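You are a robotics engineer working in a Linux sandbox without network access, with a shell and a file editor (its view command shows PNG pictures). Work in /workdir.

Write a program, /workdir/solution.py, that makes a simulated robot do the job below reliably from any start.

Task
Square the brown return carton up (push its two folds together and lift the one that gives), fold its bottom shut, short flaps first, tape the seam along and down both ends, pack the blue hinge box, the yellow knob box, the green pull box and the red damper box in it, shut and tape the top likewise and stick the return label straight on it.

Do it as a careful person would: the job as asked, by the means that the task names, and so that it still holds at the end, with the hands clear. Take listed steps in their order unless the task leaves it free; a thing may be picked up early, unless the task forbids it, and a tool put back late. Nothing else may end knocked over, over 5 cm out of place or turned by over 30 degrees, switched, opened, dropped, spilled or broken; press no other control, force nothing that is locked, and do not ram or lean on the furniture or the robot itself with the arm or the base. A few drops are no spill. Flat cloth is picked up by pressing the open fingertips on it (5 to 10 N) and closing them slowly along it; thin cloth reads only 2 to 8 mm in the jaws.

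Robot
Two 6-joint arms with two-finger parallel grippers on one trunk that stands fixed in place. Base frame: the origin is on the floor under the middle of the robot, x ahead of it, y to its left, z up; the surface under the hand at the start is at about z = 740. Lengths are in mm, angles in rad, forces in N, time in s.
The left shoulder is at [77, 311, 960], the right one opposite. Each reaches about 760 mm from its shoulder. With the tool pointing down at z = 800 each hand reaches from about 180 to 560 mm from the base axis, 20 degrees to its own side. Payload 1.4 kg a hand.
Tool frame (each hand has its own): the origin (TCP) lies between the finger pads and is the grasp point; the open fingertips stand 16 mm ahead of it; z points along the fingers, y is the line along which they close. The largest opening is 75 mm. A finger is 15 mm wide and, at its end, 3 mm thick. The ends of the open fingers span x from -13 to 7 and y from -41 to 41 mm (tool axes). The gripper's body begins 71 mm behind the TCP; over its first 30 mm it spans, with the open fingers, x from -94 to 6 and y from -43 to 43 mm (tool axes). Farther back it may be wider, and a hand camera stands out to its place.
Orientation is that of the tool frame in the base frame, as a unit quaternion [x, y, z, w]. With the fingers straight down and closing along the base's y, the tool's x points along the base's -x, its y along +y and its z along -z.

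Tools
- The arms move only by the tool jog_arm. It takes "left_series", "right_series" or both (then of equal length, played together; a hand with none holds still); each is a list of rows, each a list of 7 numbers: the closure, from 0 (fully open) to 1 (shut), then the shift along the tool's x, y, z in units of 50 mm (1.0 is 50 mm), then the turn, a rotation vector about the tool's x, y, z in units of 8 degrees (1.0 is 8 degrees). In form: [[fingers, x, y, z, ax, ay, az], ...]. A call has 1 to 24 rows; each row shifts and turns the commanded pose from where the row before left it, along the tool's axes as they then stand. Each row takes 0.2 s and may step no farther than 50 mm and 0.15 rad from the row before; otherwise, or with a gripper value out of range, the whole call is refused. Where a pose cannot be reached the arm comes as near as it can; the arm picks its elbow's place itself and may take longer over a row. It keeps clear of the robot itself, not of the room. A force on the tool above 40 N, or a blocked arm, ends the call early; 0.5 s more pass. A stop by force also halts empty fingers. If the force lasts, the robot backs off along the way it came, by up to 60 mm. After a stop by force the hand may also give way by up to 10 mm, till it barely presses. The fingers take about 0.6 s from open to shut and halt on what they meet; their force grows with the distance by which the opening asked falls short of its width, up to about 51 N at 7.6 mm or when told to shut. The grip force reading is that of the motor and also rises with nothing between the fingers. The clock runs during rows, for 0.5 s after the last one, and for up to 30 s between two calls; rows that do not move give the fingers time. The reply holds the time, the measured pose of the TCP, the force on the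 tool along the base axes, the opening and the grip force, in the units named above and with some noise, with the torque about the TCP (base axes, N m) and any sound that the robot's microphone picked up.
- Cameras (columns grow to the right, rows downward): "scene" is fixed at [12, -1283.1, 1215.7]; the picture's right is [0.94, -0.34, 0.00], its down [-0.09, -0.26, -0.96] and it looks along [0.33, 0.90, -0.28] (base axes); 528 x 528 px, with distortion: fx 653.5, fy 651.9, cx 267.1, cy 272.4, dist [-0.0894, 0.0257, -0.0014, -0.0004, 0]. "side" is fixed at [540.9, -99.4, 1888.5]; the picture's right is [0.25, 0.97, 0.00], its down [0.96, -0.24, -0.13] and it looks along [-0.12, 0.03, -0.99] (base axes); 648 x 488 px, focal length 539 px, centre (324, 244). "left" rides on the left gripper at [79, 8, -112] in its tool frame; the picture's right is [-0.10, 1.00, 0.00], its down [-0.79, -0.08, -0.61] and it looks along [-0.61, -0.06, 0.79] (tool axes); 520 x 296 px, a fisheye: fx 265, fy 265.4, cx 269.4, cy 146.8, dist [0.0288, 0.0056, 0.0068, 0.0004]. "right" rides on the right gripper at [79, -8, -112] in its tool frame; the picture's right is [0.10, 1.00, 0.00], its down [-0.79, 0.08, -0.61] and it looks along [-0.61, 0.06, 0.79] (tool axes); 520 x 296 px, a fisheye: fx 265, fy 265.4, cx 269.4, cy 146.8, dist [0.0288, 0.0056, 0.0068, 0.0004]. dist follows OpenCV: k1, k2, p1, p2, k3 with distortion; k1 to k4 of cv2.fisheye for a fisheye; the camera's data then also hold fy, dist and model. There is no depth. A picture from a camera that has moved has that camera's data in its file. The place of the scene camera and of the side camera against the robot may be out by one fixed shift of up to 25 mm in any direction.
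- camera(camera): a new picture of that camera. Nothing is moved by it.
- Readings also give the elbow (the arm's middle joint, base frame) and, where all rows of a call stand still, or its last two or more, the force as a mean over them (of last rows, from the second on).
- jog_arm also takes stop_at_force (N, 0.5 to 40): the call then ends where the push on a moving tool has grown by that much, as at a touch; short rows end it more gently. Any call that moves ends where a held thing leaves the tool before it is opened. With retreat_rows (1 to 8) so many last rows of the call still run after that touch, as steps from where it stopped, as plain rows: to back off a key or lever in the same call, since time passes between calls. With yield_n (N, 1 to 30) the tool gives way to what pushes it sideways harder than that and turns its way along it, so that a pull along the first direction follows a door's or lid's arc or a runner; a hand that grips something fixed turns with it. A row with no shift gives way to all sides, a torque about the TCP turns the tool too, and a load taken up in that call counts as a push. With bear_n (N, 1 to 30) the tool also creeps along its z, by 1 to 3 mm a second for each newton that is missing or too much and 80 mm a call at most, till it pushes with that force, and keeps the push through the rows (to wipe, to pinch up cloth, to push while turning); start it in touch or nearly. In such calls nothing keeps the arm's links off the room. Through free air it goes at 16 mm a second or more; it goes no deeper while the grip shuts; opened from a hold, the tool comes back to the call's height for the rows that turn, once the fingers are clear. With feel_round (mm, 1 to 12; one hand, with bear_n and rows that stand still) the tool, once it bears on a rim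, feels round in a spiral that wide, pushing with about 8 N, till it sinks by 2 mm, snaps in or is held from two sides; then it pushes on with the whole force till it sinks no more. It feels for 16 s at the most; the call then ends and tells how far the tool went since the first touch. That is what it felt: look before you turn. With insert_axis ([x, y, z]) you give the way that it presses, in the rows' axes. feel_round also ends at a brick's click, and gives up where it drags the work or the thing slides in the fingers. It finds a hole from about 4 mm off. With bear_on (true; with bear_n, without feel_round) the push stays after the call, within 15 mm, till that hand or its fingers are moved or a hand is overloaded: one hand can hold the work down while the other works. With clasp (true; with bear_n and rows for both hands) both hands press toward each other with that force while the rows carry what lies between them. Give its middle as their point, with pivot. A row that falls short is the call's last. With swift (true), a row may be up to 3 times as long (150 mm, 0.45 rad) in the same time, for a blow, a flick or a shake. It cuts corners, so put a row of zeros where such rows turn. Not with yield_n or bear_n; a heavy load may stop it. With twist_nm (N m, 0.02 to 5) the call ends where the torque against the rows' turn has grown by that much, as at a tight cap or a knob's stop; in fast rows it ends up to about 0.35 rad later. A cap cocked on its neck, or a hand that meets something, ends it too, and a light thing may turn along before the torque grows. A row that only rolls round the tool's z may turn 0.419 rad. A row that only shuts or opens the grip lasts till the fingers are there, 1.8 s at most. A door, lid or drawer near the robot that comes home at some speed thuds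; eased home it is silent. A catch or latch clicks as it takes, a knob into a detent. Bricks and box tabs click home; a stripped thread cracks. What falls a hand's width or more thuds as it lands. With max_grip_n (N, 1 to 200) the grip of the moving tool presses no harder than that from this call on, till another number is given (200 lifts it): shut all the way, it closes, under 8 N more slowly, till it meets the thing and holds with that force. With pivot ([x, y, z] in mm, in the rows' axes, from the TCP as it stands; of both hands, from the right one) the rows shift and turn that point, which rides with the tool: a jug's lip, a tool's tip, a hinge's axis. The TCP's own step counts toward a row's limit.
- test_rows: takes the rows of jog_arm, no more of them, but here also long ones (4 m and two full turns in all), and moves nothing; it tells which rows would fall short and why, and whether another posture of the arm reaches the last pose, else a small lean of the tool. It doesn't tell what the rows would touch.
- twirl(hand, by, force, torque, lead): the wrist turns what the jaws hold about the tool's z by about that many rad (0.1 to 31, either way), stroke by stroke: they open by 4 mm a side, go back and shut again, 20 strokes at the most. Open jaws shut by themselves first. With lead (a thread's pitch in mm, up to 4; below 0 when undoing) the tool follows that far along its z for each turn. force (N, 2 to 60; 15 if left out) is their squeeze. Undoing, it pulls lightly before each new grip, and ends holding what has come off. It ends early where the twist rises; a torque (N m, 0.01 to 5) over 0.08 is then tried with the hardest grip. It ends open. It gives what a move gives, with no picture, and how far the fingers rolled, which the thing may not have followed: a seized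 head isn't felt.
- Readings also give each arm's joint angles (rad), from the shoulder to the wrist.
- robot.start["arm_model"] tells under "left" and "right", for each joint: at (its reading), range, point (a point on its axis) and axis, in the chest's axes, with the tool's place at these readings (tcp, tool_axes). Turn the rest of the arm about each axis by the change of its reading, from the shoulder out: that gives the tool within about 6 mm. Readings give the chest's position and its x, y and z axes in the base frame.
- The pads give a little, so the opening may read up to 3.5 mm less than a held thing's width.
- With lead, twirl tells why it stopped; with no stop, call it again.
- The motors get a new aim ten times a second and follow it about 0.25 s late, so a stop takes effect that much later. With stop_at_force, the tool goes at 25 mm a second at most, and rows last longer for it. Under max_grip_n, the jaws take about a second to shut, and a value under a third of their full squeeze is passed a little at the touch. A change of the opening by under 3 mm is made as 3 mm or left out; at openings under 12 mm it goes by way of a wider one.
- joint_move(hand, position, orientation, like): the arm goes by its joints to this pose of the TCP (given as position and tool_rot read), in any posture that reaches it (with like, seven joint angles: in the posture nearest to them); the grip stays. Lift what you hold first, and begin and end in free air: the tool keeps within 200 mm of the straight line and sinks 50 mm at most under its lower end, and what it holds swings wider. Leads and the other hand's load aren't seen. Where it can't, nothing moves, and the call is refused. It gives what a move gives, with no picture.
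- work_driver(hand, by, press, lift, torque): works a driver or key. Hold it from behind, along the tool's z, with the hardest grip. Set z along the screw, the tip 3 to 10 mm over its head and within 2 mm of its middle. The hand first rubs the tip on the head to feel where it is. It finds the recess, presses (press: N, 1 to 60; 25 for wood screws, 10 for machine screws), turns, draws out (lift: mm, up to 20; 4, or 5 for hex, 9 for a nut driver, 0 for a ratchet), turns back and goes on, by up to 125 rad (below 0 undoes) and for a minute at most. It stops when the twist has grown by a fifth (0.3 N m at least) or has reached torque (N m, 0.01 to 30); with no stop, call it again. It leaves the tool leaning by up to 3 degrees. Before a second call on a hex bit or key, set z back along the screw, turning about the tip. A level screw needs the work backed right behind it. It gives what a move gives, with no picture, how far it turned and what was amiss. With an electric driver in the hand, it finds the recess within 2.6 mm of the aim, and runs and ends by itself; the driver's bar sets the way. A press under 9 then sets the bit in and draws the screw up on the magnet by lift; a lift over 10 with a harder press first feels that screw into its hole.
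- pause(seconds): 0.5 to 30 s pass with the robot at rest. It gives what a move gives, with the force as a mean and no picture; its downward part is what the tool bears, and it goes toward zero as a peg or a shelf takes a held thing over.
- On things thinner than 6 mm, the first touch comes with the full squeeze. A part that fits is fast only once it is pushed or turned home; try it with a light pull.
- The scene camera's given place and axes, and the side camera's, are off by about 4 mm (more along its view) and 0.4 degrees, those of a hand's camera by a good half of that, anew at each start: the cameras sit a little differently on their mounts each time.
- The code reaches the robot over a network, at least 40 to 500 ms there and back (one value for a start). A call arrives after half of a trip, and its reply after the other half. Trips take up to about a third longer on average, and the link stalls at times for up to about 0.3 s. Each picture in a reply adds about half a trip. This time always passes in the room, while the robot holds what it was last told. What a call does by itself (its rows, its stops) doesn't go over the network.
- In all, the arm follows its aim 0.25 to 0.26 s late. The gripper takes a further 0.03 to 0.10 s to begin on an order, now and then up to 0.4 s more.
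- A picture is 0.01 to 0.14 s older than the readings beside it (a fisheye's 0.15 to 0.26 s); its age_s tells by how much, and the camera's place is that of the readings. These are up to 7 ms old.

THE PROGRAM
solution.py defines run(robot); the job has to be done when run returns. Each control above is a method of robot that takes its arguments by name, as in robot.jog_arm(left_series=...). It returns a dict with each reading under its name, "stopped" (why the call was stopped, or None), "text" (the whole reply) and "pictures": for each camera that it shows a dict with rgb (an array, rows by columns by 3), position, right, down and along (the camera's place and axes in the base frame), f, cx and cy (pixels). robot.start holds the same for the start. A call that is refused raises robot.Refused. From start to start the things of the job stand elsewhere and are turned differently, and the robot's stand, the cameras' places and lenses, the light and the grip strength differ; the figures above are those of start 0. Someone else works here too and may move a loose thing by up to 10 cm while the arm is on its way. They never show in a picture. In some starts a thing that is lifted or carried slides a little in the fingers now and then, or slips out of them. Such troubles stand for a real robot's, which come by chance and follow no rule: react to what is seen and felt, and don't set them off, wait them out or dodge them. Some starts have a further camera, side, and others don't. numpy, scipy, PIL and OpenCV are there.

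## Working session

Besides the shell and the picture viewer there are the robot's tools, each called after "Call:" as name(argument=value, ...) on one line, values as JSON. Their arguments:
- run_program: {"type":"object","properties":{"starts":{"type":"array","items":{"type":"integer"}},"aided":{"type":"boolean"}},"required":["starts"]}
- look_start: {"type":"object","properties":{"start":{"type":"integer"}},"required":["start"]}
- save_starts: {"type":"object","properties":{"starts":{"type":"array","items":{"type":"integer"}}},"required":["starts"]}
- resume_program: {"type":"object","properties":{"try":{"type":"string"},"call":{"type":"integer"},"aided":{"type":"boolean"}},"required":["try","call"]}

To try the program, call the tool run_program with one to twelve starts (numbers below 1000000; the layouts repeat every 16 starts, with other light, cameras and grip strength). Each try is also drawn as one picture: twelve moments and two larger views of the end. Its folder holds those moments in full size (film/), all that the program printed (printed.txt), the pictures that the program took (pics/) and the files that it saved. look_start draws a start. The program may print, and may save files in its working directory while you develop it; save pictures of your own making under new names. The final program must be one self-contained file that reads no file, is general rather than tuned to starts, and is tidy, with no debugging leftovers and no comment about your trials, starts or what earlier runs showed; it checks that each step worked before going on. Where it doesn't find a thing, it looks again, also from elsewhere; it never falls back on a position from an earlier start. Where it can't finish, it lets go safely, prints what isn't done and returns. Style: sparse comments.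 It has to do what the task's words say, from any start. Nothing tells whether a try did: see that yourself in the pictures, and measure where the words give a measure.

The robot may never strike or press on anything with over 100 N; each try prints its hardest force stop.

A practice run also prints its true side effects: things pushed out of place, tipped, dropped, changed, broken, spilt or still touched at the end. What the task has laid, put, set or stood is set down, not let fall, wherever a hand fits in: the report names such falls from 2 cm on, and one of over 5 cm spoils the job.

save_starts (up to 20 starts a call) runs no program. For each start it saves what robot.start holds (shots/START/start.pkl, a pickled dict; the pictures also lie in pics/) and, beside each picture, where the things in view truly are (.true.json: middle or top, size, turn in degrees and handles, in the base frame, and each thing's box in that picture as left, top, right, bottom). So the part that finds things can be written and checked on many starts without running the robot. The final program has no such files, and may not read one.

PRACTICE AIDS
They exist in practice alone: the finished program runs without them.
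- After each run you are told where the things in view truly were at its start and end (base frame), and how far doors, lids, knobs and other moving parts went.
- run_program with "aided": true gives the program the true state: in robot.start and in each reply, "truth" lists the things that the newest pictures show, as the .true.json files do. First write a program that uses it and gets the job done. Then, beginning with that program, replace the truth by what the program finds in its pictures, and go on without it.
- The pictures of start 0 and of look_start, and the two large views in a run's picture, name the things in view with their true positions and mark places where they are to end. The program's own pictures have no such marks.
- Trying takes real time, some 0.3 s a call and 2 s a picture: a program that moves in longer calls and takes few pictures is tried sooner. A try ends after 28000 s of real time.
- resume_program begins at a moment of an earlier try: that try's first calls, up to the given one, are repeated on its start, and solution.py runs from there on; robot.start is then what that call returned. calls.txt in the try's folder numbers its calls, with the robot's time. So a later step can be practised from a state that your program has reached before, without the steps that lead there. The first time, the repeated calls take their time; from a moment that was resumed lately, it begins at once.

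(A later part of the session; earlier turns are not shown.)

```bash
cd /workdir; ./ll | sed 's/lw 9. rw 9.//' | awk '/heard: rip/{n++; next} {if(n) print "  rip x" n; n=0; print}'
```

```text
[433 706s] left hand out of reach, : row 1 (row 1: joint 4 at its end (1 is at the shoulder); short by 11.0 mm and 0.017 rad)
[435 709s] over l [554 329 818] miss [6 1 12] [1 -2 0] F [-2 0 0] o 75
[436 710s] down l [553 328 786] miss [7 2 14] [1 -2 0] F [-2 0 0] o 75
[437 714s] wait l [553 327 787] miss [7 3 13] [1 -2 0] F [-1 -1 0] o 75
[438 718s] half l [555 327 791] miss [5 3 9] [1 -1 0] F [0 0 -1] o 39
[439 721s] shut l [554 327 788] miss [6 3 12] [1 -1 0] F [1 -1 0] o 1
[440 725s] wait l [554 327 789] miss [6 3 11] [1 -1 0] F [0 1 -1] o 1
[441 725s] carton [488 50 792] yaw -81 | ft 2 lt -1 
[459 744s] carton [507 -64 792] yaw -78 | ft 1 lt -1 
[460 746s] CHECKPOINT shoved
[461 746s] carton [507 -64 792] yaw -78 | ft 1 lt -1 
[467 763s] short l [419 -27 830] miss [2 -2 4] [-1 0 0] F [-1 0 2] o 0
[467 763s] short r [447 -163 783] miss [1 7 6] [2 0 0] F [-1 4 1] o 0
[468 763s] carton [507 -64 792] yaw -78 | ft 1 lt 99 lw 92 rt 155 rw 92
[472 794s] carton [507 -64 792] yaw -78 | ft 1 lt 59 lw 92 rt 94 rw 92
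[473 796s] CHECKPOINT short
[474 796s] carton [507 -64 792] yaw -78 | ft 1 lt 59 lw 92 rt 94 rw 92
[483 810s] astride l [485 1 844] miss [-2 0 -1] [0 0 0] F [3 0 0] o 26
[483 810s] astride r [338 -51 901] miss [1 0 1] [0 0 0] F [-1 0 0] o 0
[484 810s] carton [508 -64 792] yaw -78 | ft 1 lt 79 lw 92 rt 94 rw 92
[503 830s] near l [479 -3 845] miss [4 4 -1] [0 -1 0] F [3 1 0] o 26
[503 830s] near r [419 -69 847] miss [-6 -2 1] [0 2 0] F [0 2 4] o 0
[504 830s] carton [512 -64 792] yaw -75 | bt 86 ft 2 lt 89 lw 89 rt 94 rw 89
[509 840s] carton [511 -64 792] yaw -75 | bt 90 ft 69 lt 90 lw 89 rt 94 rw 89
[511 844s] stopped in row 3 (left hand): the held thing left the tool; the commanded pose is now the measured one
[516 853s] carton [511 -64 792] yaw -75 | bt 90 ft 84 lt 90 lw 89 rt 94 rw 89
[520 870s] carton [511 -64 792] yaw -75 | bt 53 ft 49 lt 88 lw 89 rt 94 rw 89
[521 871s] CHECKPOINT long
[522 871s] carton [511 -64 792] yaw -75 | bt 53 ft 49 lt 88 lw 89 rt 94 rw 89
[527 881s] gun r [379 -317 758] miss [-22 -35 4] [-8 4 -2] F [0 0 -1] o 0
[530 889s] carton [511 -64 792] yaw -75 | bt 53 ft 49 lt 88 lw 89 rt 94 rw 89
[536 897s] carton [511 -64 792] yaw -75 | bt 90 ft 90 lt 90 lw 89 rt 94 rw 89
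[538 899s] right hand out of reach,: row 2 (row 2: joint 4 at its end (1 is at the shoulder); short by 5.0 mm and 0.035 rad)
[566 929s] roller [1 -71 1] (-75, 12, 70, 0, 12) [8.2 0.9 0. ] [0. 0. 0.]
[598 969s] roller [0 131 0] (130.5, 0, 15, 90, 0) [0.9 -1.8 -4.1] [0. 0. 0.]
[600 971s] roller [0 131 -11] (130.5, -10, 20, 90, 0) [0.7 -1.6 -3.1] [0. 0. 0.]
[600 971s] hold [-0. 20. 0.] [81 -14 -57]
[601 975s] left hand out of reach, : row 18 (row 18: the arm would meet the other arm; short by 11.0 mm and 0.017 rad)
[602 976s] left hand out of reach, : row 1 (row 1: the arm would meet the other arm; short by 37.0 mm and 0.0 rad)
[603 977s] left hand out of reach, : row 1 (row 1: the arm would meet the other arm; short by 39.0 mm and 0.017 rad)
[604 978s] left hand out of reach, : row 1 (row 1: the arm would meet the other arm; short by 40.0 mm and 0.017 rad)
[605 980s] left hand out of reach, : row 1 (row 1: the arm would meet the other arm; short by 43.0 mm and 0.017 rad)
[606 981s] left hand out of reach, : row 1 (row 1: the arm would meet the other arm; short by 40.0 mm and 0.0 rad)
[606 981s] hold l [397 -50 973] miss [35 -15 -125] [0 0 -1] F [1 1 0] o 0
[607 981s] carton [515 -68 792] yaw -76 | bt 53 ft 52 lt 88 lw 89 rt 94 rw 89 | red tape gun [376 -405 769] -72.0 0
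[609 983s] left hand out of reach, : row 1 (row 1: the arm would meet the other arm; short by 42.0 mm and 0.017 rad)
[610 984s] left hand out of reach, : row 1 (row 1: the arm would meet the other arm; short by 43.0 mm and 0.017 rad) right hand out of reach,: row 1 (row 1: the arm would meet the other arm; short by 
[611 985s] left hand out of reach, : row 1 (row 1: the arm would meet the other arm; short by 46.0 mm and 0.035 rad) right hand out of reach,: row 1 (row 1: the arm would meet the other arm; short by 
[612 986s] left hand out of reach, : row 1 (row 1: the arm would meet the other arm; short by 46.0 mm and 0.035 rad) right hand out of reach,: row 1 (row 1: the arm would meet the other arm; short by 
[613 987s] left hand out of reach, : row 1 (row 1: the arm would meet the other arm; short by 46.0 mm and 0.035 rad) right hand out of reach,: row 1 (row 1: the arm would meet the other arm; short by 
[614 988s] left hand out of reach, : row 1 (row 1: the arm would meet the other arm; short by 46.0 mm and 0.035 rad) right hand out of reach,: row 1 (row 1: the arm would meet the other arm; short by 
[615 989s] left hand out of reach, : row 1 (row 1: the arm would meet the other arm; short by 47.0 mm and 0.035 rad) right hand out of reach,: row 1 (row 1: the arm would meet the other arm; short by 
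[616 990s] left hand out of reach, : row 1 (row 1: the arm would meet the other arm; short by 46.0 mm and 0.035 rad)
[618 992s] left hand out of reach, : row 1 (row 1: the arm would meet the other arm; short by 44.0 mm and 0.035 rad)
[619 993s] left hand out of reach, : row 1 (row 1: the arm would meet the other arm; short by 45.0 mm and 0.035 rad)
[620 994s] left hand out of reach, : row 1 (row 1: the arm would meet the other arm; short by 41.0 mm and 0.035 rad)
[621 995s] left hand out of reach, : row 1 (row 1: the arm would meet the other arm; short by 39.0 mm and 0.017 rad)
[622 996s] left hand out of reach, : row 1 (row 1: the arm would meet the other arm; short by 36.0 mm and 0.017 rad)
[622 996s] roller [4 136 -28] (125.5, -58, 20, 90, 0) [1.8 -0.8 -11.8] [10.4 -6. 0. ]
[622 996s] hold l [399 -51 965] miss [33 -14 -117] [0 0 -1] F [0 0 1] o 0
[623 996s] carton [515 -68 792] yaw -76 | bt 53 ft 52 lt 88 lw 89 rt 94 rw 89 | red tape gun [376 -405 769] -72.0 0
[625 998s] left hand out of reach, : row 1 (row 1: the arm would meet the other arm; short by 34.0 mm and 0.017 rad)
[637 1026s] CHECKPOINT taped
[638 1026s] carton [515 -68 792] yaw -76 | bt 53 ft 52 lt 88 lw 89 rt 94 rw 89
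[655 1045s] carton [480 59 792] yaw -77 | bt 53 ft 52 lt 88 lw 89 rt 94 rw 89
[662 1058s] gun r [313 -362 762] miss [0 1 0] [0 0 0] F [-1 0 -1] o 22
[670 1072s] carton [480 59 792] yaw -77 | bt 53 ft 52 lt 88 lw 89 rt 94 rw 89 | red tape gun [532 -200 769] 25.0 0
[673 1078s] CHECKPOINT gun
```

```bash
cd /workdir; ls; wc -l src/*.py
```

```text
__pycache__
aid.py
cal.py
cal2.py
cal3.py
cal4.py
crop.py
dev.py
dry.py
exp_flip2.py
exp_long.py
exp_over.py
exp_square.py
exp_stand.py
exp_tape1.py
exp_tape2.py
flaplib.py
fliplib.py
fr.py
gunlib.py
lay.py
lib.py
lib0.py
ll
mk.py
mock.py
ov.py
pics
prog.py
runs
sheet.py
shots
solution.py
src
start0
t.py
t2.py
tr.py
v
  166 src/a_geom.py
  136 src/b_arm.py
  162 src/c_rig.py
   38 src/e_things.py
   18 src/g_eyes.py
  209 src/h_job.py
  129 src/i_tape.py
  131 src/j_pack.py
  989 total
```

```bash
cd /workdir; cat src/a_geom.py src/b_arm.py
```

```text
"""Sets up, packs, tapes and labels the return carton. Lengths in mm, angles in degrees unless they are joints."""
import re
from collections import namedtuple
from heapq import heappop, heappush
from itertools import product

import cv2
import numpy as np
from scipy.spatial.distance import cdist
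from scipy.spatial.transform import Rotation

X, Y, Z = np.eye(3)
NONE = np.zeros(3)
rad, deg, norm = np.radians, np.degrees, np.linalg.norm


class Trouble(Exception):
    """A step did not go as planned."""


# ---------------------------------------------------------------- geometry

def vec(*a):
    return np.array(a, float)


def unit(v):
    return v / (norm(v, axis=-1, keepdims=True) + 1e-12)


def sin(a):
    return np.sin(rad(a))


def cos(a):
    return np.cos(rad(a))


def wrap(a, period=360):
    return (a + period / 2) % period - period / 2


def heading(v):
    return deg(np.arctan2(v[1], v[0]))


def spin(v):
    return Rotation.from_rotvec(v).as_matrix()


def turn(axis, angle):
    return spin(axis * rad(angle))


def rotvec(R):
    return Rotation.from_matrix(R).as_rotvec()


def frame(z, x):
    z = unit(z)
    x = unit(x - z * (z @ x))
    return np.c_[x, np.cross(z, x), z]


def down(yaw=0, lean=0, side=0):
    """Fingers down; lean tips them toward yaw, side to the left of it."""
    return turn(Z, yaw) @ turn(X, side) @ turn(Y, -lean) @ np.diag([-1., 1, -1])


class Place(namedtuple('Place', 'p R')):
    """A frame; calling it turns own coordinates into base coordinates."""

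    def __call__(self, *a):
        return self.p + np.asarray(a[0] if len(a) == 1 else a, float) @ self.R.T

    def local(self, points):
        return (points - self.p) @ self.R

    def block(self, low, high):
        low, high = vec(*low), vec(*high)
        return Place(self((low + high) / 2), self.R), (high - low) / 2

    @property
    def yaw(self):
        return heading(self.R[:, 0])


def place(x, y, z, yaw=0):
    return Place(vec(x, y, z), turn(Z, yaw))


def distance(points, block):
    middle, half = block
    d = np.abs(middle.local(points)) - half
    return norm(np.maximum(d, 0), axis=-1) + np.minimum(d.max(-1), 0)


class Aim(namedtuple('Aim', 'point R at force torque', defaults=(NONE, NONE, NONE))):
    """The tool's point `at` is to be at `point` and exert `force` there."""

    @property
    def tcp(self):
        return self.point - self.R @ self.at

    def by(self, shift):
        return self._replace(point=self.point + shift)

    def back(self, way):
        return self.by(-way * self.R[:, 2])

    def push(self, force, torque=NONE):
        return self._replace(force=force, torque=torque)

    def about(self, at):
        lever = self.R @ (self.at - at)
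        return Aim(self.point - lever, self.R, at, self.force, self.torque + np.cross(lever, self.force) / 1000)


def between(a, b, step, swing, n=0):
    a = a.about(b.at)
    r = rotvec(b.R @ a.R.T)
    n = n or int(max(norm(b.point - a.point) / step, deg(norm(r)) / swing, norm(b.force - a.force) / 2) - 1e-6) + 1
    return [Aim(a.point + t * (b.point - a.point), spin(t * r) @ a.R, b.at, a.force + t * (b.force - a.force),
                a.torque + t * (b.torque - a.torque)) for t in np.arange(1, n + 1) / n]


def shortest(nodes, scale, clear):
    """A way from the first node to the second; scale turns their units into checked steps."""
    cost = cdist(nodes * scale, nodes * scale) + 2
    queue, reached = [(0, 0, [0, 0])], set()
    for _ in range(4000):
        if not queue:
            break
        _, length, path = heappop(queue)
        a, b = path[-2:]
        if b in reached or not clear(np.linspace(nodes[a], nodes[b], int(cost[a, b]))).all():
            continue
        if b == 1:
            return nodes[path[1:]]
        reached.add(b)
        for c in set(range(len(nodes))) - reached:
            heappush(queue, (length + cost[b, c] + cost[c, 1], length + cost[b, c], path + [c]))
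    return None


def ramp(*rows, step):
    """Rows filled in so that no column changes by more than its step."""
    rows = vec(*rows)
    return [row for a, b in zip(rows, rows[1:])
            for row in np.linspace(a, b, int(np.max(np.abs(b - a) / step) - 1e-6) + 2)[1:]]


def choose(options, rate, enough, least, what):
    """The first option that is good enough, or else the best."""
    best, mark = None, least
    for option in options:
        value = rate(option)
        if value >= enough:
            return option
        if value > mark:
            best, mark = option, value
    if best is None:
        raise Trouble(f'no room or reach {what}')
    return best


# ---------------------------------------------------------------- the arms

UPPER, FORE, WRIST, CRANK = 264, 252.2, 74.1, rad(13.76)
ROLL_POINT = vec(-44, 0, -166.3)
RANGE = rad(vec([-148, 173], [-88, 118], [2, 175], [-88, 88], [2, 178], [-118, 118]))
STIFFNESS = vec(80, 80, 80, 10, 10, 10)
BACKLASH = rad(vec(.25, .45, .52, .45, .45, .43))
FLEX = rad(vec(0, .04, .04, .35, .5, 0))
TIP = vec(0, 0, 15)
OPENING = 75
FINGER_ENDS = range(9, 15)
TABLE = 740

Chain = namedtuple('Chain', 'p R points axes')


class Arm:
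    def __init__(self, name, reading):
        self.name, self.sign = name, 1 if name == 'left' else -1
        self.base = vec(*reading['chest position']) + vec(60, 300 * self.sign, 0)
        self.lens = vec(79, 8 * self.sign, -112)
        self.offset, self.play = np.zeros(6), np.zeros(6)
        self.closure, self.adrift, self.pull = 0., False, NONE
        self.hold()
        self.read(reading)
        self.rebase()

    def hold(self, weight=0, centre=NONE, balls=()):
        self.weight, self.centre, self.balls = weight, centre, np.reshape(balls, (-1, 4))

    def read(self, reading):
        key = self.name + '_'
        self.told = Place(vec(*reading[key + 'position']), Rotation.from_quat(reading[key + 'tool_rot']).as_matrix())
        self.told_q = vec(*reading[key + 'joint angles'])[[0, 1, 3, 4, 5, 6]]
        if self.name == 'left':
            self.told_q = self.told_q * vec(-1, 1, 1, 1, -1, -1) + vec(0, 0, 0, 0, np.pi, 0)
        self.opening, self.force = reading[key + 'opening'], vec(*reading[key + 'wrist_force'])

    def rebase(self):
        self.sent, self.aim, self.aim_q = self.told, Aim(*self.pose), self.q
        self.play = np.zeros(6)

    def chain(self, q):
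        q = np.moveaxis(q, -1, 0)[..., None]
        out, across = np.cos(q[0]) * X + np.sin(q[0]) * Y, np.cos(q[0]) * Y - np.sin(q[0]) * X
        upper, fore, wrist = (np.sin(a) * out + np.cos(a) * Z for a in (q[1], q[1] + q[2] - CRANK, q[1] + q[2] + q[3]))
        points = np.cumsum([self.base + 0 * out, 20 * out, UPPER * upper, FORE * fore, WRIST * wrist, 0 * out], 0)
        below = np.cross(across, wrist)
        z, flank = np.sin(q[4]) * wrist + np.cos(q[4]) * across, np.sin(q[4]) * across - np.cos(q[4]) * wrist
        R = np.stack([np.cos(q[5]) * below + np.sin(q[5]) * flank, np.cos(q[5]) * flank - np.sin(q[5]) * below, z], -1)
        axes = np.stack([Z + 0 * out, across, across, across, below, z], -2)
        return Chain(points[5] - R @ ROLL_POINT, R, np.moveaxis(points, 0, -2), axes)

    def joints(self, aim):
        w = aim.tcp + aim.R @ ROLL_POINT - self.base
        q0 = np.arctan2(w[1], w[0])
        c, s = np.cos(q0), np.sin(q0)
        L = vec([c, s, 0], [-s, c, 0], [0, 0, 1]) @ aim.R
        pitch = np.arctan2(-L[2, 2], L[0, 2])
        out, up = np.hypot(w[0], w[1]) - 20 - WRIST * np.cos(pitch), w[2] + WRIST * np.sin(pitch)
        d = np.hypot(out, up)
        lift, bend = np.arccos(np.clip([(d ** 2 + UPPER ** 2 - FORE ** 2) / (2 * d * UPPER),
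                                        (d ** 2 - UPPER ** 2 - FORE ** 2) / (2 * UPPER * FORE)], -1, 1))
        q1, q2 = np.arctan2(out, up) - lift, bend + CRANK
        below = vec(-np.sin(pitch), 0, -np.cos(pitch)) @ L
        return vec(q0, q1, q2, wrap(pitch + np.pi / 2 - q1 - q2, 2 * np.pi), np.arccos(np.clip(L[1, 2], -1, 1)),
                   np.arctan2(-below[1], below[0]))

    def leeway(self, q):
        """Degrees left to a joint's end, a straight elbow or a locked wrist."""
        q = q - self.offset
        limits = RANGE + rad(vec([0, 0], [0, 0], [20, 0], [0, 0], [6, -6], [0, 0]))
        return deg(np.minimum(q - limits[:, 0], limits[:, 1] - q)).min(-1)

    def reach(self, *aims):
        return min(self.leeway(self.joints(a)) for a in aims)

    def levers(self, chain, point):
        return np.cross(chain.axes, point - chain.points)

    def bearing(self, chain):
        return self.levers(chain, chain.p + chain.R @ self.centre)[:, 2] * self.weight / 1000

    def error(self, q):
        """True joint angles minus the motors' readings."""
        c = self.chain(q)
        links = [((c.points[1] + c.points[2]) / 2, 13.7, 1), ((c.points[2] + c.points[3]) / 2, 9.8, 2),
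                 (c.points[4], 4.9, 3), (c.p + c.R @ vec(-45, 0, -100), 8.8, 5)]
        own = sum(self.levers(c, p)[:, 2] * weight * (np.arange(6) <= last) for p, weight, last in links) / 1000
        return self.offset - FLEX * (own + self.bearing(c))

    @property
    def q(self):
        return self.told_q + self.error(self.told_q)

    @property
    def pose(self):
        told, true = self.chain(self.told_q), self.chain(self.q)
        return Place(self.told.p + true.p - told.p, true.R @ told.R.T @ self.told.R)

    def command(self, aim):
        """The motors' pose that brings the soft, slack arm to aim."""
        q = self.joints(aim)
        change = q - self.aim_q
        most = np.maximum(1, np.abs(self.play) - np.abs(change) / rad(3))
        self.play = np.clip(self.play + change / rad(.25), -most, most)
        self.aim, self.aim_q = aim, q
        c = self.chain(q)
        torque = self.levers(c, aim.point) @ aim.force / 1000 + c.axes @ aim.torque + self.bearing(c)
        q = q - self.error(q) + torque / STIFFNESS + BACKLASH * self.play
        return Place(*self.chain(np.clip(q, RANGE[:, 0] + .005, RANGE[:, 1] - .005))[:2])

    def compliance(self, point):
        levers = self.levers(self.chain(self.aim_q), point)
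        return levers.T @ (levers / STIFFNESS[:, None]) / 1000

    def body(self, q, closure=None):
        """Centres and radii of balls that cover the arm and what it holds."""
        gap = OPENING / 2 * (1 - (self.closure if closure is None else closure))
        finger = [(0, 2, 10, 6), (-3, 3, -4, 10), (-10, 4, -24, 15), (-8, 6, -52, 15), (-34, 6, -52, 18)]
        hand = [(x, s * min(gap + y, 44 - r), z, r) for x, y, z, r in finger for s in (-1, 1)]
        hand += [(x, y, -92, 22) for x in (-15, -44, -73) for y in (-30, 0, 30)]
        hand += [(-44, 0, -128, 38), (-44, 0, -170, 42), (15, 0, -122, 14), (45, 0, -124, 14), (*self.lens - 9 * Z, 22)]
        hand = np.vstack([hand, self.balls])
        c = self.chain(q)
        shoulder, elbow, wrist = (c.points[..., i, :] for i in (1, 2, 3))
        fore = unit(wrist - elbow)
        top = np.cross(fore, c.axes[..., 1, :])
        links = [(shoulder + t * (elbow - shoulder), r) for t, r in ((.4, 36), (.7, 36), (1, 48))]
        links += [(elbow + a * fore + b * top, r) for a, b, r in ((10, 55, 48), (80, 40, 40), (135, 28, 32),
                                                                  (190, 15, 36), (FORE, 0, 42))]
        links += [(c.points[..., 4, :] - a * c.axes[..., 4, :], r) for a, r in ((0, 42), (60, 38))]
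        centres = c.p[..., None, :] + hand[:, :3] @ np.swapaxes(c.R, -1, -2)
        return np.concatenate([np.stack([p for p, _ in links], -2), centres], -2), np.r_[[r for _, r in links], hand[:, 3]]
```

```bash
cd /workdir; cat src/c_rig.py src/e_things.py src/g_eyes.py
```

```text
class Rig:
    """Moves the arms in true coordinates, round what is known of the room."""

    def __init__(self, robot):
        self.robot = robot
        self.arms = self.left, self.right = Arm('left', robot.start), Arm('right', robot.start)
        self.random = np.random.default_rng(0)
        chest = place(*robot.start['chest position'])
        self.room = {'robot': [chest.block((-150, -440, -190), (160, 440, -102)),
                               chest.block((-85, -40, -100), (-5, 40, 700))],
                     'table': [chest.block((160, -900, -400), (1200, 900, TABLE - chest.p[2]))]}

    def other(self, arm):
        return self.right if arm is self.left else self.left

    def call(self, control, **args):
        try:
            reply = getattr(self.robot, control)(**args)
        except self.robot.Refused as refusal:
            raise Trouble(f'{control} was refused: {refusal}')
        if 'left_position' in reply:
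            for arm in self.arms:
                arm.read(reply)
        return reply

    def wait(self, seconds):
        self.call('pause', seconds=seconds)

    def play(self, paths, **options):
        """Runs one list of aims for each arm in step with each other."""
        goals = [{arm: arm.command(path[min(i, len(path) - 1)]) for arm, path in paths.items()}
                 for i in range(max(map(len, paths.values())))]
        while goals:
            series, owed = {arm.name + '_series': [] for arm in paths}, []
            while goals and len(owed) < 24:
                owed.append(goals)
                steps = {arm: np.r_[arm.sent.local(to.p) / 50, deg(rotvec(arm.sent.R.T @ to.R)) / 8]
                         for arm, to in goals[0].items()}
                n = int(max(max(norm(step[:3]) / .98, norm(step[3:]) / 1.06) for step in steps.values())) + 1
                for arm, step in steps.items():
                    series[arm.name + '_series'].append([arm.closure, *(step / n).tolist()])
                    arm.sent = Place(arm.sent(step[:3] * 50 / n), arm.sent.R @ spin(rad(step[3:] * 8 / n)))
                goals = goals[n == 1:]
            reply = self.call('jog_arm', **series, **options)
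            for arm in paths:
                if reply['stopped'] or any(k.startswith(arm.name) and 'out of reach' in k for k in reply):
                    arm.sent, arm.adrift = arm.told, True
            if reply['stopped']:
                let_go = re.search(r'row (\d+) \((\w+) hand\): the held thing left', reply['stopped'])
                if let_go and getattr(self, let_go[2]).closure < .9:
                    goals = owed[int(let_go[1]) - 1]
                    continue
                for arm in paths:
                    arm.rebase()
                raise Trouble(reply['stopped'])

    def move(self, paths, step=40, swing=7.5, **options):
        """Straight lines through the aims; several arms reach their aims together."""
        rows = {arm: [] for arm in paths}
        for i in range(max(map(len, paths.values()))):
            legs = {arm: between((rows[arm] or [arm.aim])[-1], path[min(i, len(path) - 1)], step, swing)
                    for arm, path in paths.items()}
            n = max(map(len, legs.values()))
            for arm, leg in legs.items():
                rows[arm] += between((rows[arm] or [arm.aim])[-1], leg[-1], step, swing, n)
        self.play(rows, **options)

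    def go(self, arm, *aims, **options):
        self.move({arm: aims}, **options)

    def grip(self, arm, closure, force=200):
        arm.closure = closure
        self.play({arm: [arm.aim]}, max_grip_n=force)

    def miss(self, arm):
        return arm.aim.point - arm.pose(arm.aim.at)

    def settle(self, *arms):
        """Takes up the joints' slack in free air."""
        for _ in range(2):
            off = [arm for arm in arms if norm(self.miss(arm)) > 1.2]
            for arm in off:
                e = arm.aim_q - arm.q
                more = np.where(e * arm.play > 0, arm.play + e / BACKLASH, np.sign(e) * .8)
                arm.play = np.clip(np.where(np.abs(e) < rad(.08), arm.play, more), -4, 4)
            if off:
                self.play({arm: [arm.aim] for arm in off})

    def follow(self, paths, free=False, gain=.6, most=12):
        """Aim by aim, with a pull that grows against the miss; if free, only across the aim's force."""
        for i in range(max(map(len, paths.values()))):
            aims = {arm: path[min(i, len(path) - 1)] for arm, path in paths.items()}
            across = {arm: np.linalg.svd([aim.force])[2][1:] if free and aim.force.any() else np.eye(3)
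                      for arm, aim in aims.items()}
            pull = {arm: axes.T @ axes @ arm.pull for arm, axes in across.items()}
            self.play({arm: [aim.push(aim.force + pull[arm], aim.torque)] for arm, aim in aims.items()})
            for arm, axes in across.items():
                give = axes @ arm.compliance(arm.aim.point) @ axes.T + .3 * np.eye(len(axes))
                force = pull[arm] + gain * axes.T @ np.linalg.solve(give, axes @ self.miss(arm))
                arm.pull = force * min(1, most / (norm(force) + 1e-9))

    def gaps(self, arm, q, closure=None, skip=(), partner=None):
        """Room left between each ball of the arm and each obstacle; partner lists the other arm's aims."""
        centres, radii = arm.body(q, closure)
        gaps = [distance(centres, block) for name, blocks in self.room.items() if name not in skip for block in blocks]
        shoulder = norm(centres - arm.base, axis=-1) - 65
        shoulder[..., :2] = 1000
        gaps.append(shoulder)
        other = self.other(arm)
        for posture in [other.q] if partner is None else map(other.joints, partner):
            balls, size = other.body(posture)
            gaps.append((cdist(centres.reshape(-1, 3), balls) - size).min(1).reshape(centres.shape[:-1]))
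        return np.stack(gaps, -1) - radii[:, None]

    def ease(self, arm, aims, closure=None, skip=(), partner=(), tips=True):
        """Above 0 where all aims are in reach and clear; larger is more comfortable."""
        q = np.array([arm.joints(aim) for aim in aims])
        leeway = arm.leeway(q).min()
        if leeway < 0:
            return leeway - 100
        gaps = self.gaps(arm, q, closure, skip, partner)
        return min(2 * leeway, (gaps if tips else np.delete(gaps, FINGER_ENDS, 1)).min())

    def route(self, arm, goal, skip):
        ends = np.array([arm.q, goal])
        for margin, count in ((22, 0), (22, 120), (8, 300)):
            need = np.minimum(margin, self.gaps(arm, ends, skip=skip).min(0)) - 3

            def clear(q):
                return (self.gaps(arm, q, skip=skip) > need).all((-1, -2))

            nodes = [arm.joints(Aim(*arm.chain(q)[:2]).back(back).by(up * Z))
                     for q in ends for back, up in product((0, 50, 110), (0, 60, 140))]
            spread = self.random.choice([.1, .25, .5], (count, 1)) * vec(1, .7, .7, 1.2, 1.2, 1)
            mixed = ends[0] + np.clip(self.random.uniform(-.4, 1.4, (count, 1)), 0, 1) * (goal - ends[0])
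            nodes = np.vstack([nodes, mixed + spread * self.random.normal(size=(count, 6))])
            nodes = np.vstack([ends, nodes[(arm.leeway(nodes) > 2) & clear(nodes)]])
            path = shortest(nodes, vec(2, 2, 1.5, 1, 1, .7) / .07, clear)
            if path is not None:
                return path
        raise Trouble(f'the {arm.name} arm finds no free way')

    def travel(self, arm, aim, closure=None, skip=(), pace=1.):
        """Through free air to aim, by whatever way is clear."""
        if arm.reach(aim) < -2:
            raise Trouble(f'a place is out of the {arm.name} arm\'s reach')
        if arm.adrift:
            self.call('joint_move', hand=arm.name, position=arm.told.p.tolist(),
                      orientation=Rotation.from_matrix(arm.told.R).as_quat().tolist())
            arm.rebase()
            arm.adrift = False
        arm.closure, arm.pull = arm.closure if closure is None else closure, NONE
        path, rows = self.route(arm, arm.joints(aim), skip), []
        for a, b in zip(path, path[1:]):
            c = arm.chain(np.linspace(a, b, 21))
            rate = max(norm(np.diff(c.p, axis=0), axis=1).max() / 46,
                       norm(np.diff(c.R, axis=0), axis=(1, 2)).max() / .195, np.abs(b - a).max() / 5)
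            c = arm.chain(np.linspace(a, b, int(20 * rate / pace) + 2))
            rows += [Aim(p, R) for p, R in zip(c.p, c.R)][0 if rows else 1:]
        self.play({arm: rows[:-1] + [aim]})


# ---------------------------------------------------------------- the things

CARD, FLAP, WALL = 3.5, 76, 101
HALF_W, HALF_L = 78.5, 113.5
BOXES = {'green': vec(125, 40, 30), 'blue': vec(100, 55, 38), 'red': vec(70, 45, 28), 'yellow': vec(75, 50, 38)}
FAR, LEFT, NEAR, RIGHT = 0, 90, 180, 270
ROLLER, ROLLER_RADIUS, GUN_WEIGHT, GUN_HEIGHT = vec(141, -50, 0), 12, 5.2, TABLE + 29
GUN_BALLS = vec(*[(x, -17, 0, 22) for x in (-135, -105, -75, -45)], (15, 8.5, 0, 56), (75, -10, -5, 28),
                (112, -26, 0, 27), (141, -50, 0, 16))


def flap(rim, side, angle):
    """The frame on a flap's hinge: x is its outward normal, z runs to its edge."""
    R = rim.R @ turn(Z, side)
    return Place(rim.p + R @ (vec(HALF_L - CARD, 0, -CARD) if side % 180 else vec(HALF_W - CARD, 0, 0)),
                 R @ turn(Y, -angle))


class GunGrip:
    """A grip on the handle of the lying gun, with the camera toward its nose or its tail."""

    def __init__(self, along, lean, to_nose):
        self.tool = Place(vec(along, -17, -7), down(180 * to_nose, lean))
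        self.roller = self.tool.local(ROLLER)
        self.load = GUN_WEIGHT, self.tool.local(vec(-6, -10, 0)), np.c_[self.tool.local(GUN_BALLS[:, :3]), GUN_BALLS[:, 3]]

    def on(self, gun):
        return Aim(gun(self.tool.p), gun.R @ self.tool.R)

    def rolling(self, top, y, z, steep, facing=0, force=0):
        """The roller at y, z over the seam; it presses down, or to the right as facing grows."""
        R = top.R @ turn(Z, -90) @ turn(Y, steep) @ turn(X, 90) @ self.tool.R
        return Aim(top(0, y, z), R, self.roller, top.R @ vec(0, -sin(facing), -cos(facing)) * force)


TAPING = GunGrip(-56, 4, True)


class Eyes(Rig):
    def carton_lies(self, lying, length):
        self.carton = lying
        half = (length + FLAP) / 2
        self.room['carton'] = [lying.block((-half, -HALF_L, 0), (half, HALF_L, 2 * HALF_W))]

    def carton_stands(self, spot, height, flaps):
        self.carton = spot
        self.room['carton'] = [spot.block((-HALF_W, -HALF_L, 0), (HALF_W, HALF_L, height + flaps))]

    def box_lies(self, name, box):
        self.room[name] = [box.block(-BOXES[name] / 2, BOXES[name] / 2)]

    def gun_lies(self, gun):
        self.room['gun'] = [gun.block((-153, -29, -29), (-33, -5, 20)), gun.block((-40, -46, -29), (70, 63, 29)),
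                            gun.block((70, -62, -29), (153, 0, 29))]
```

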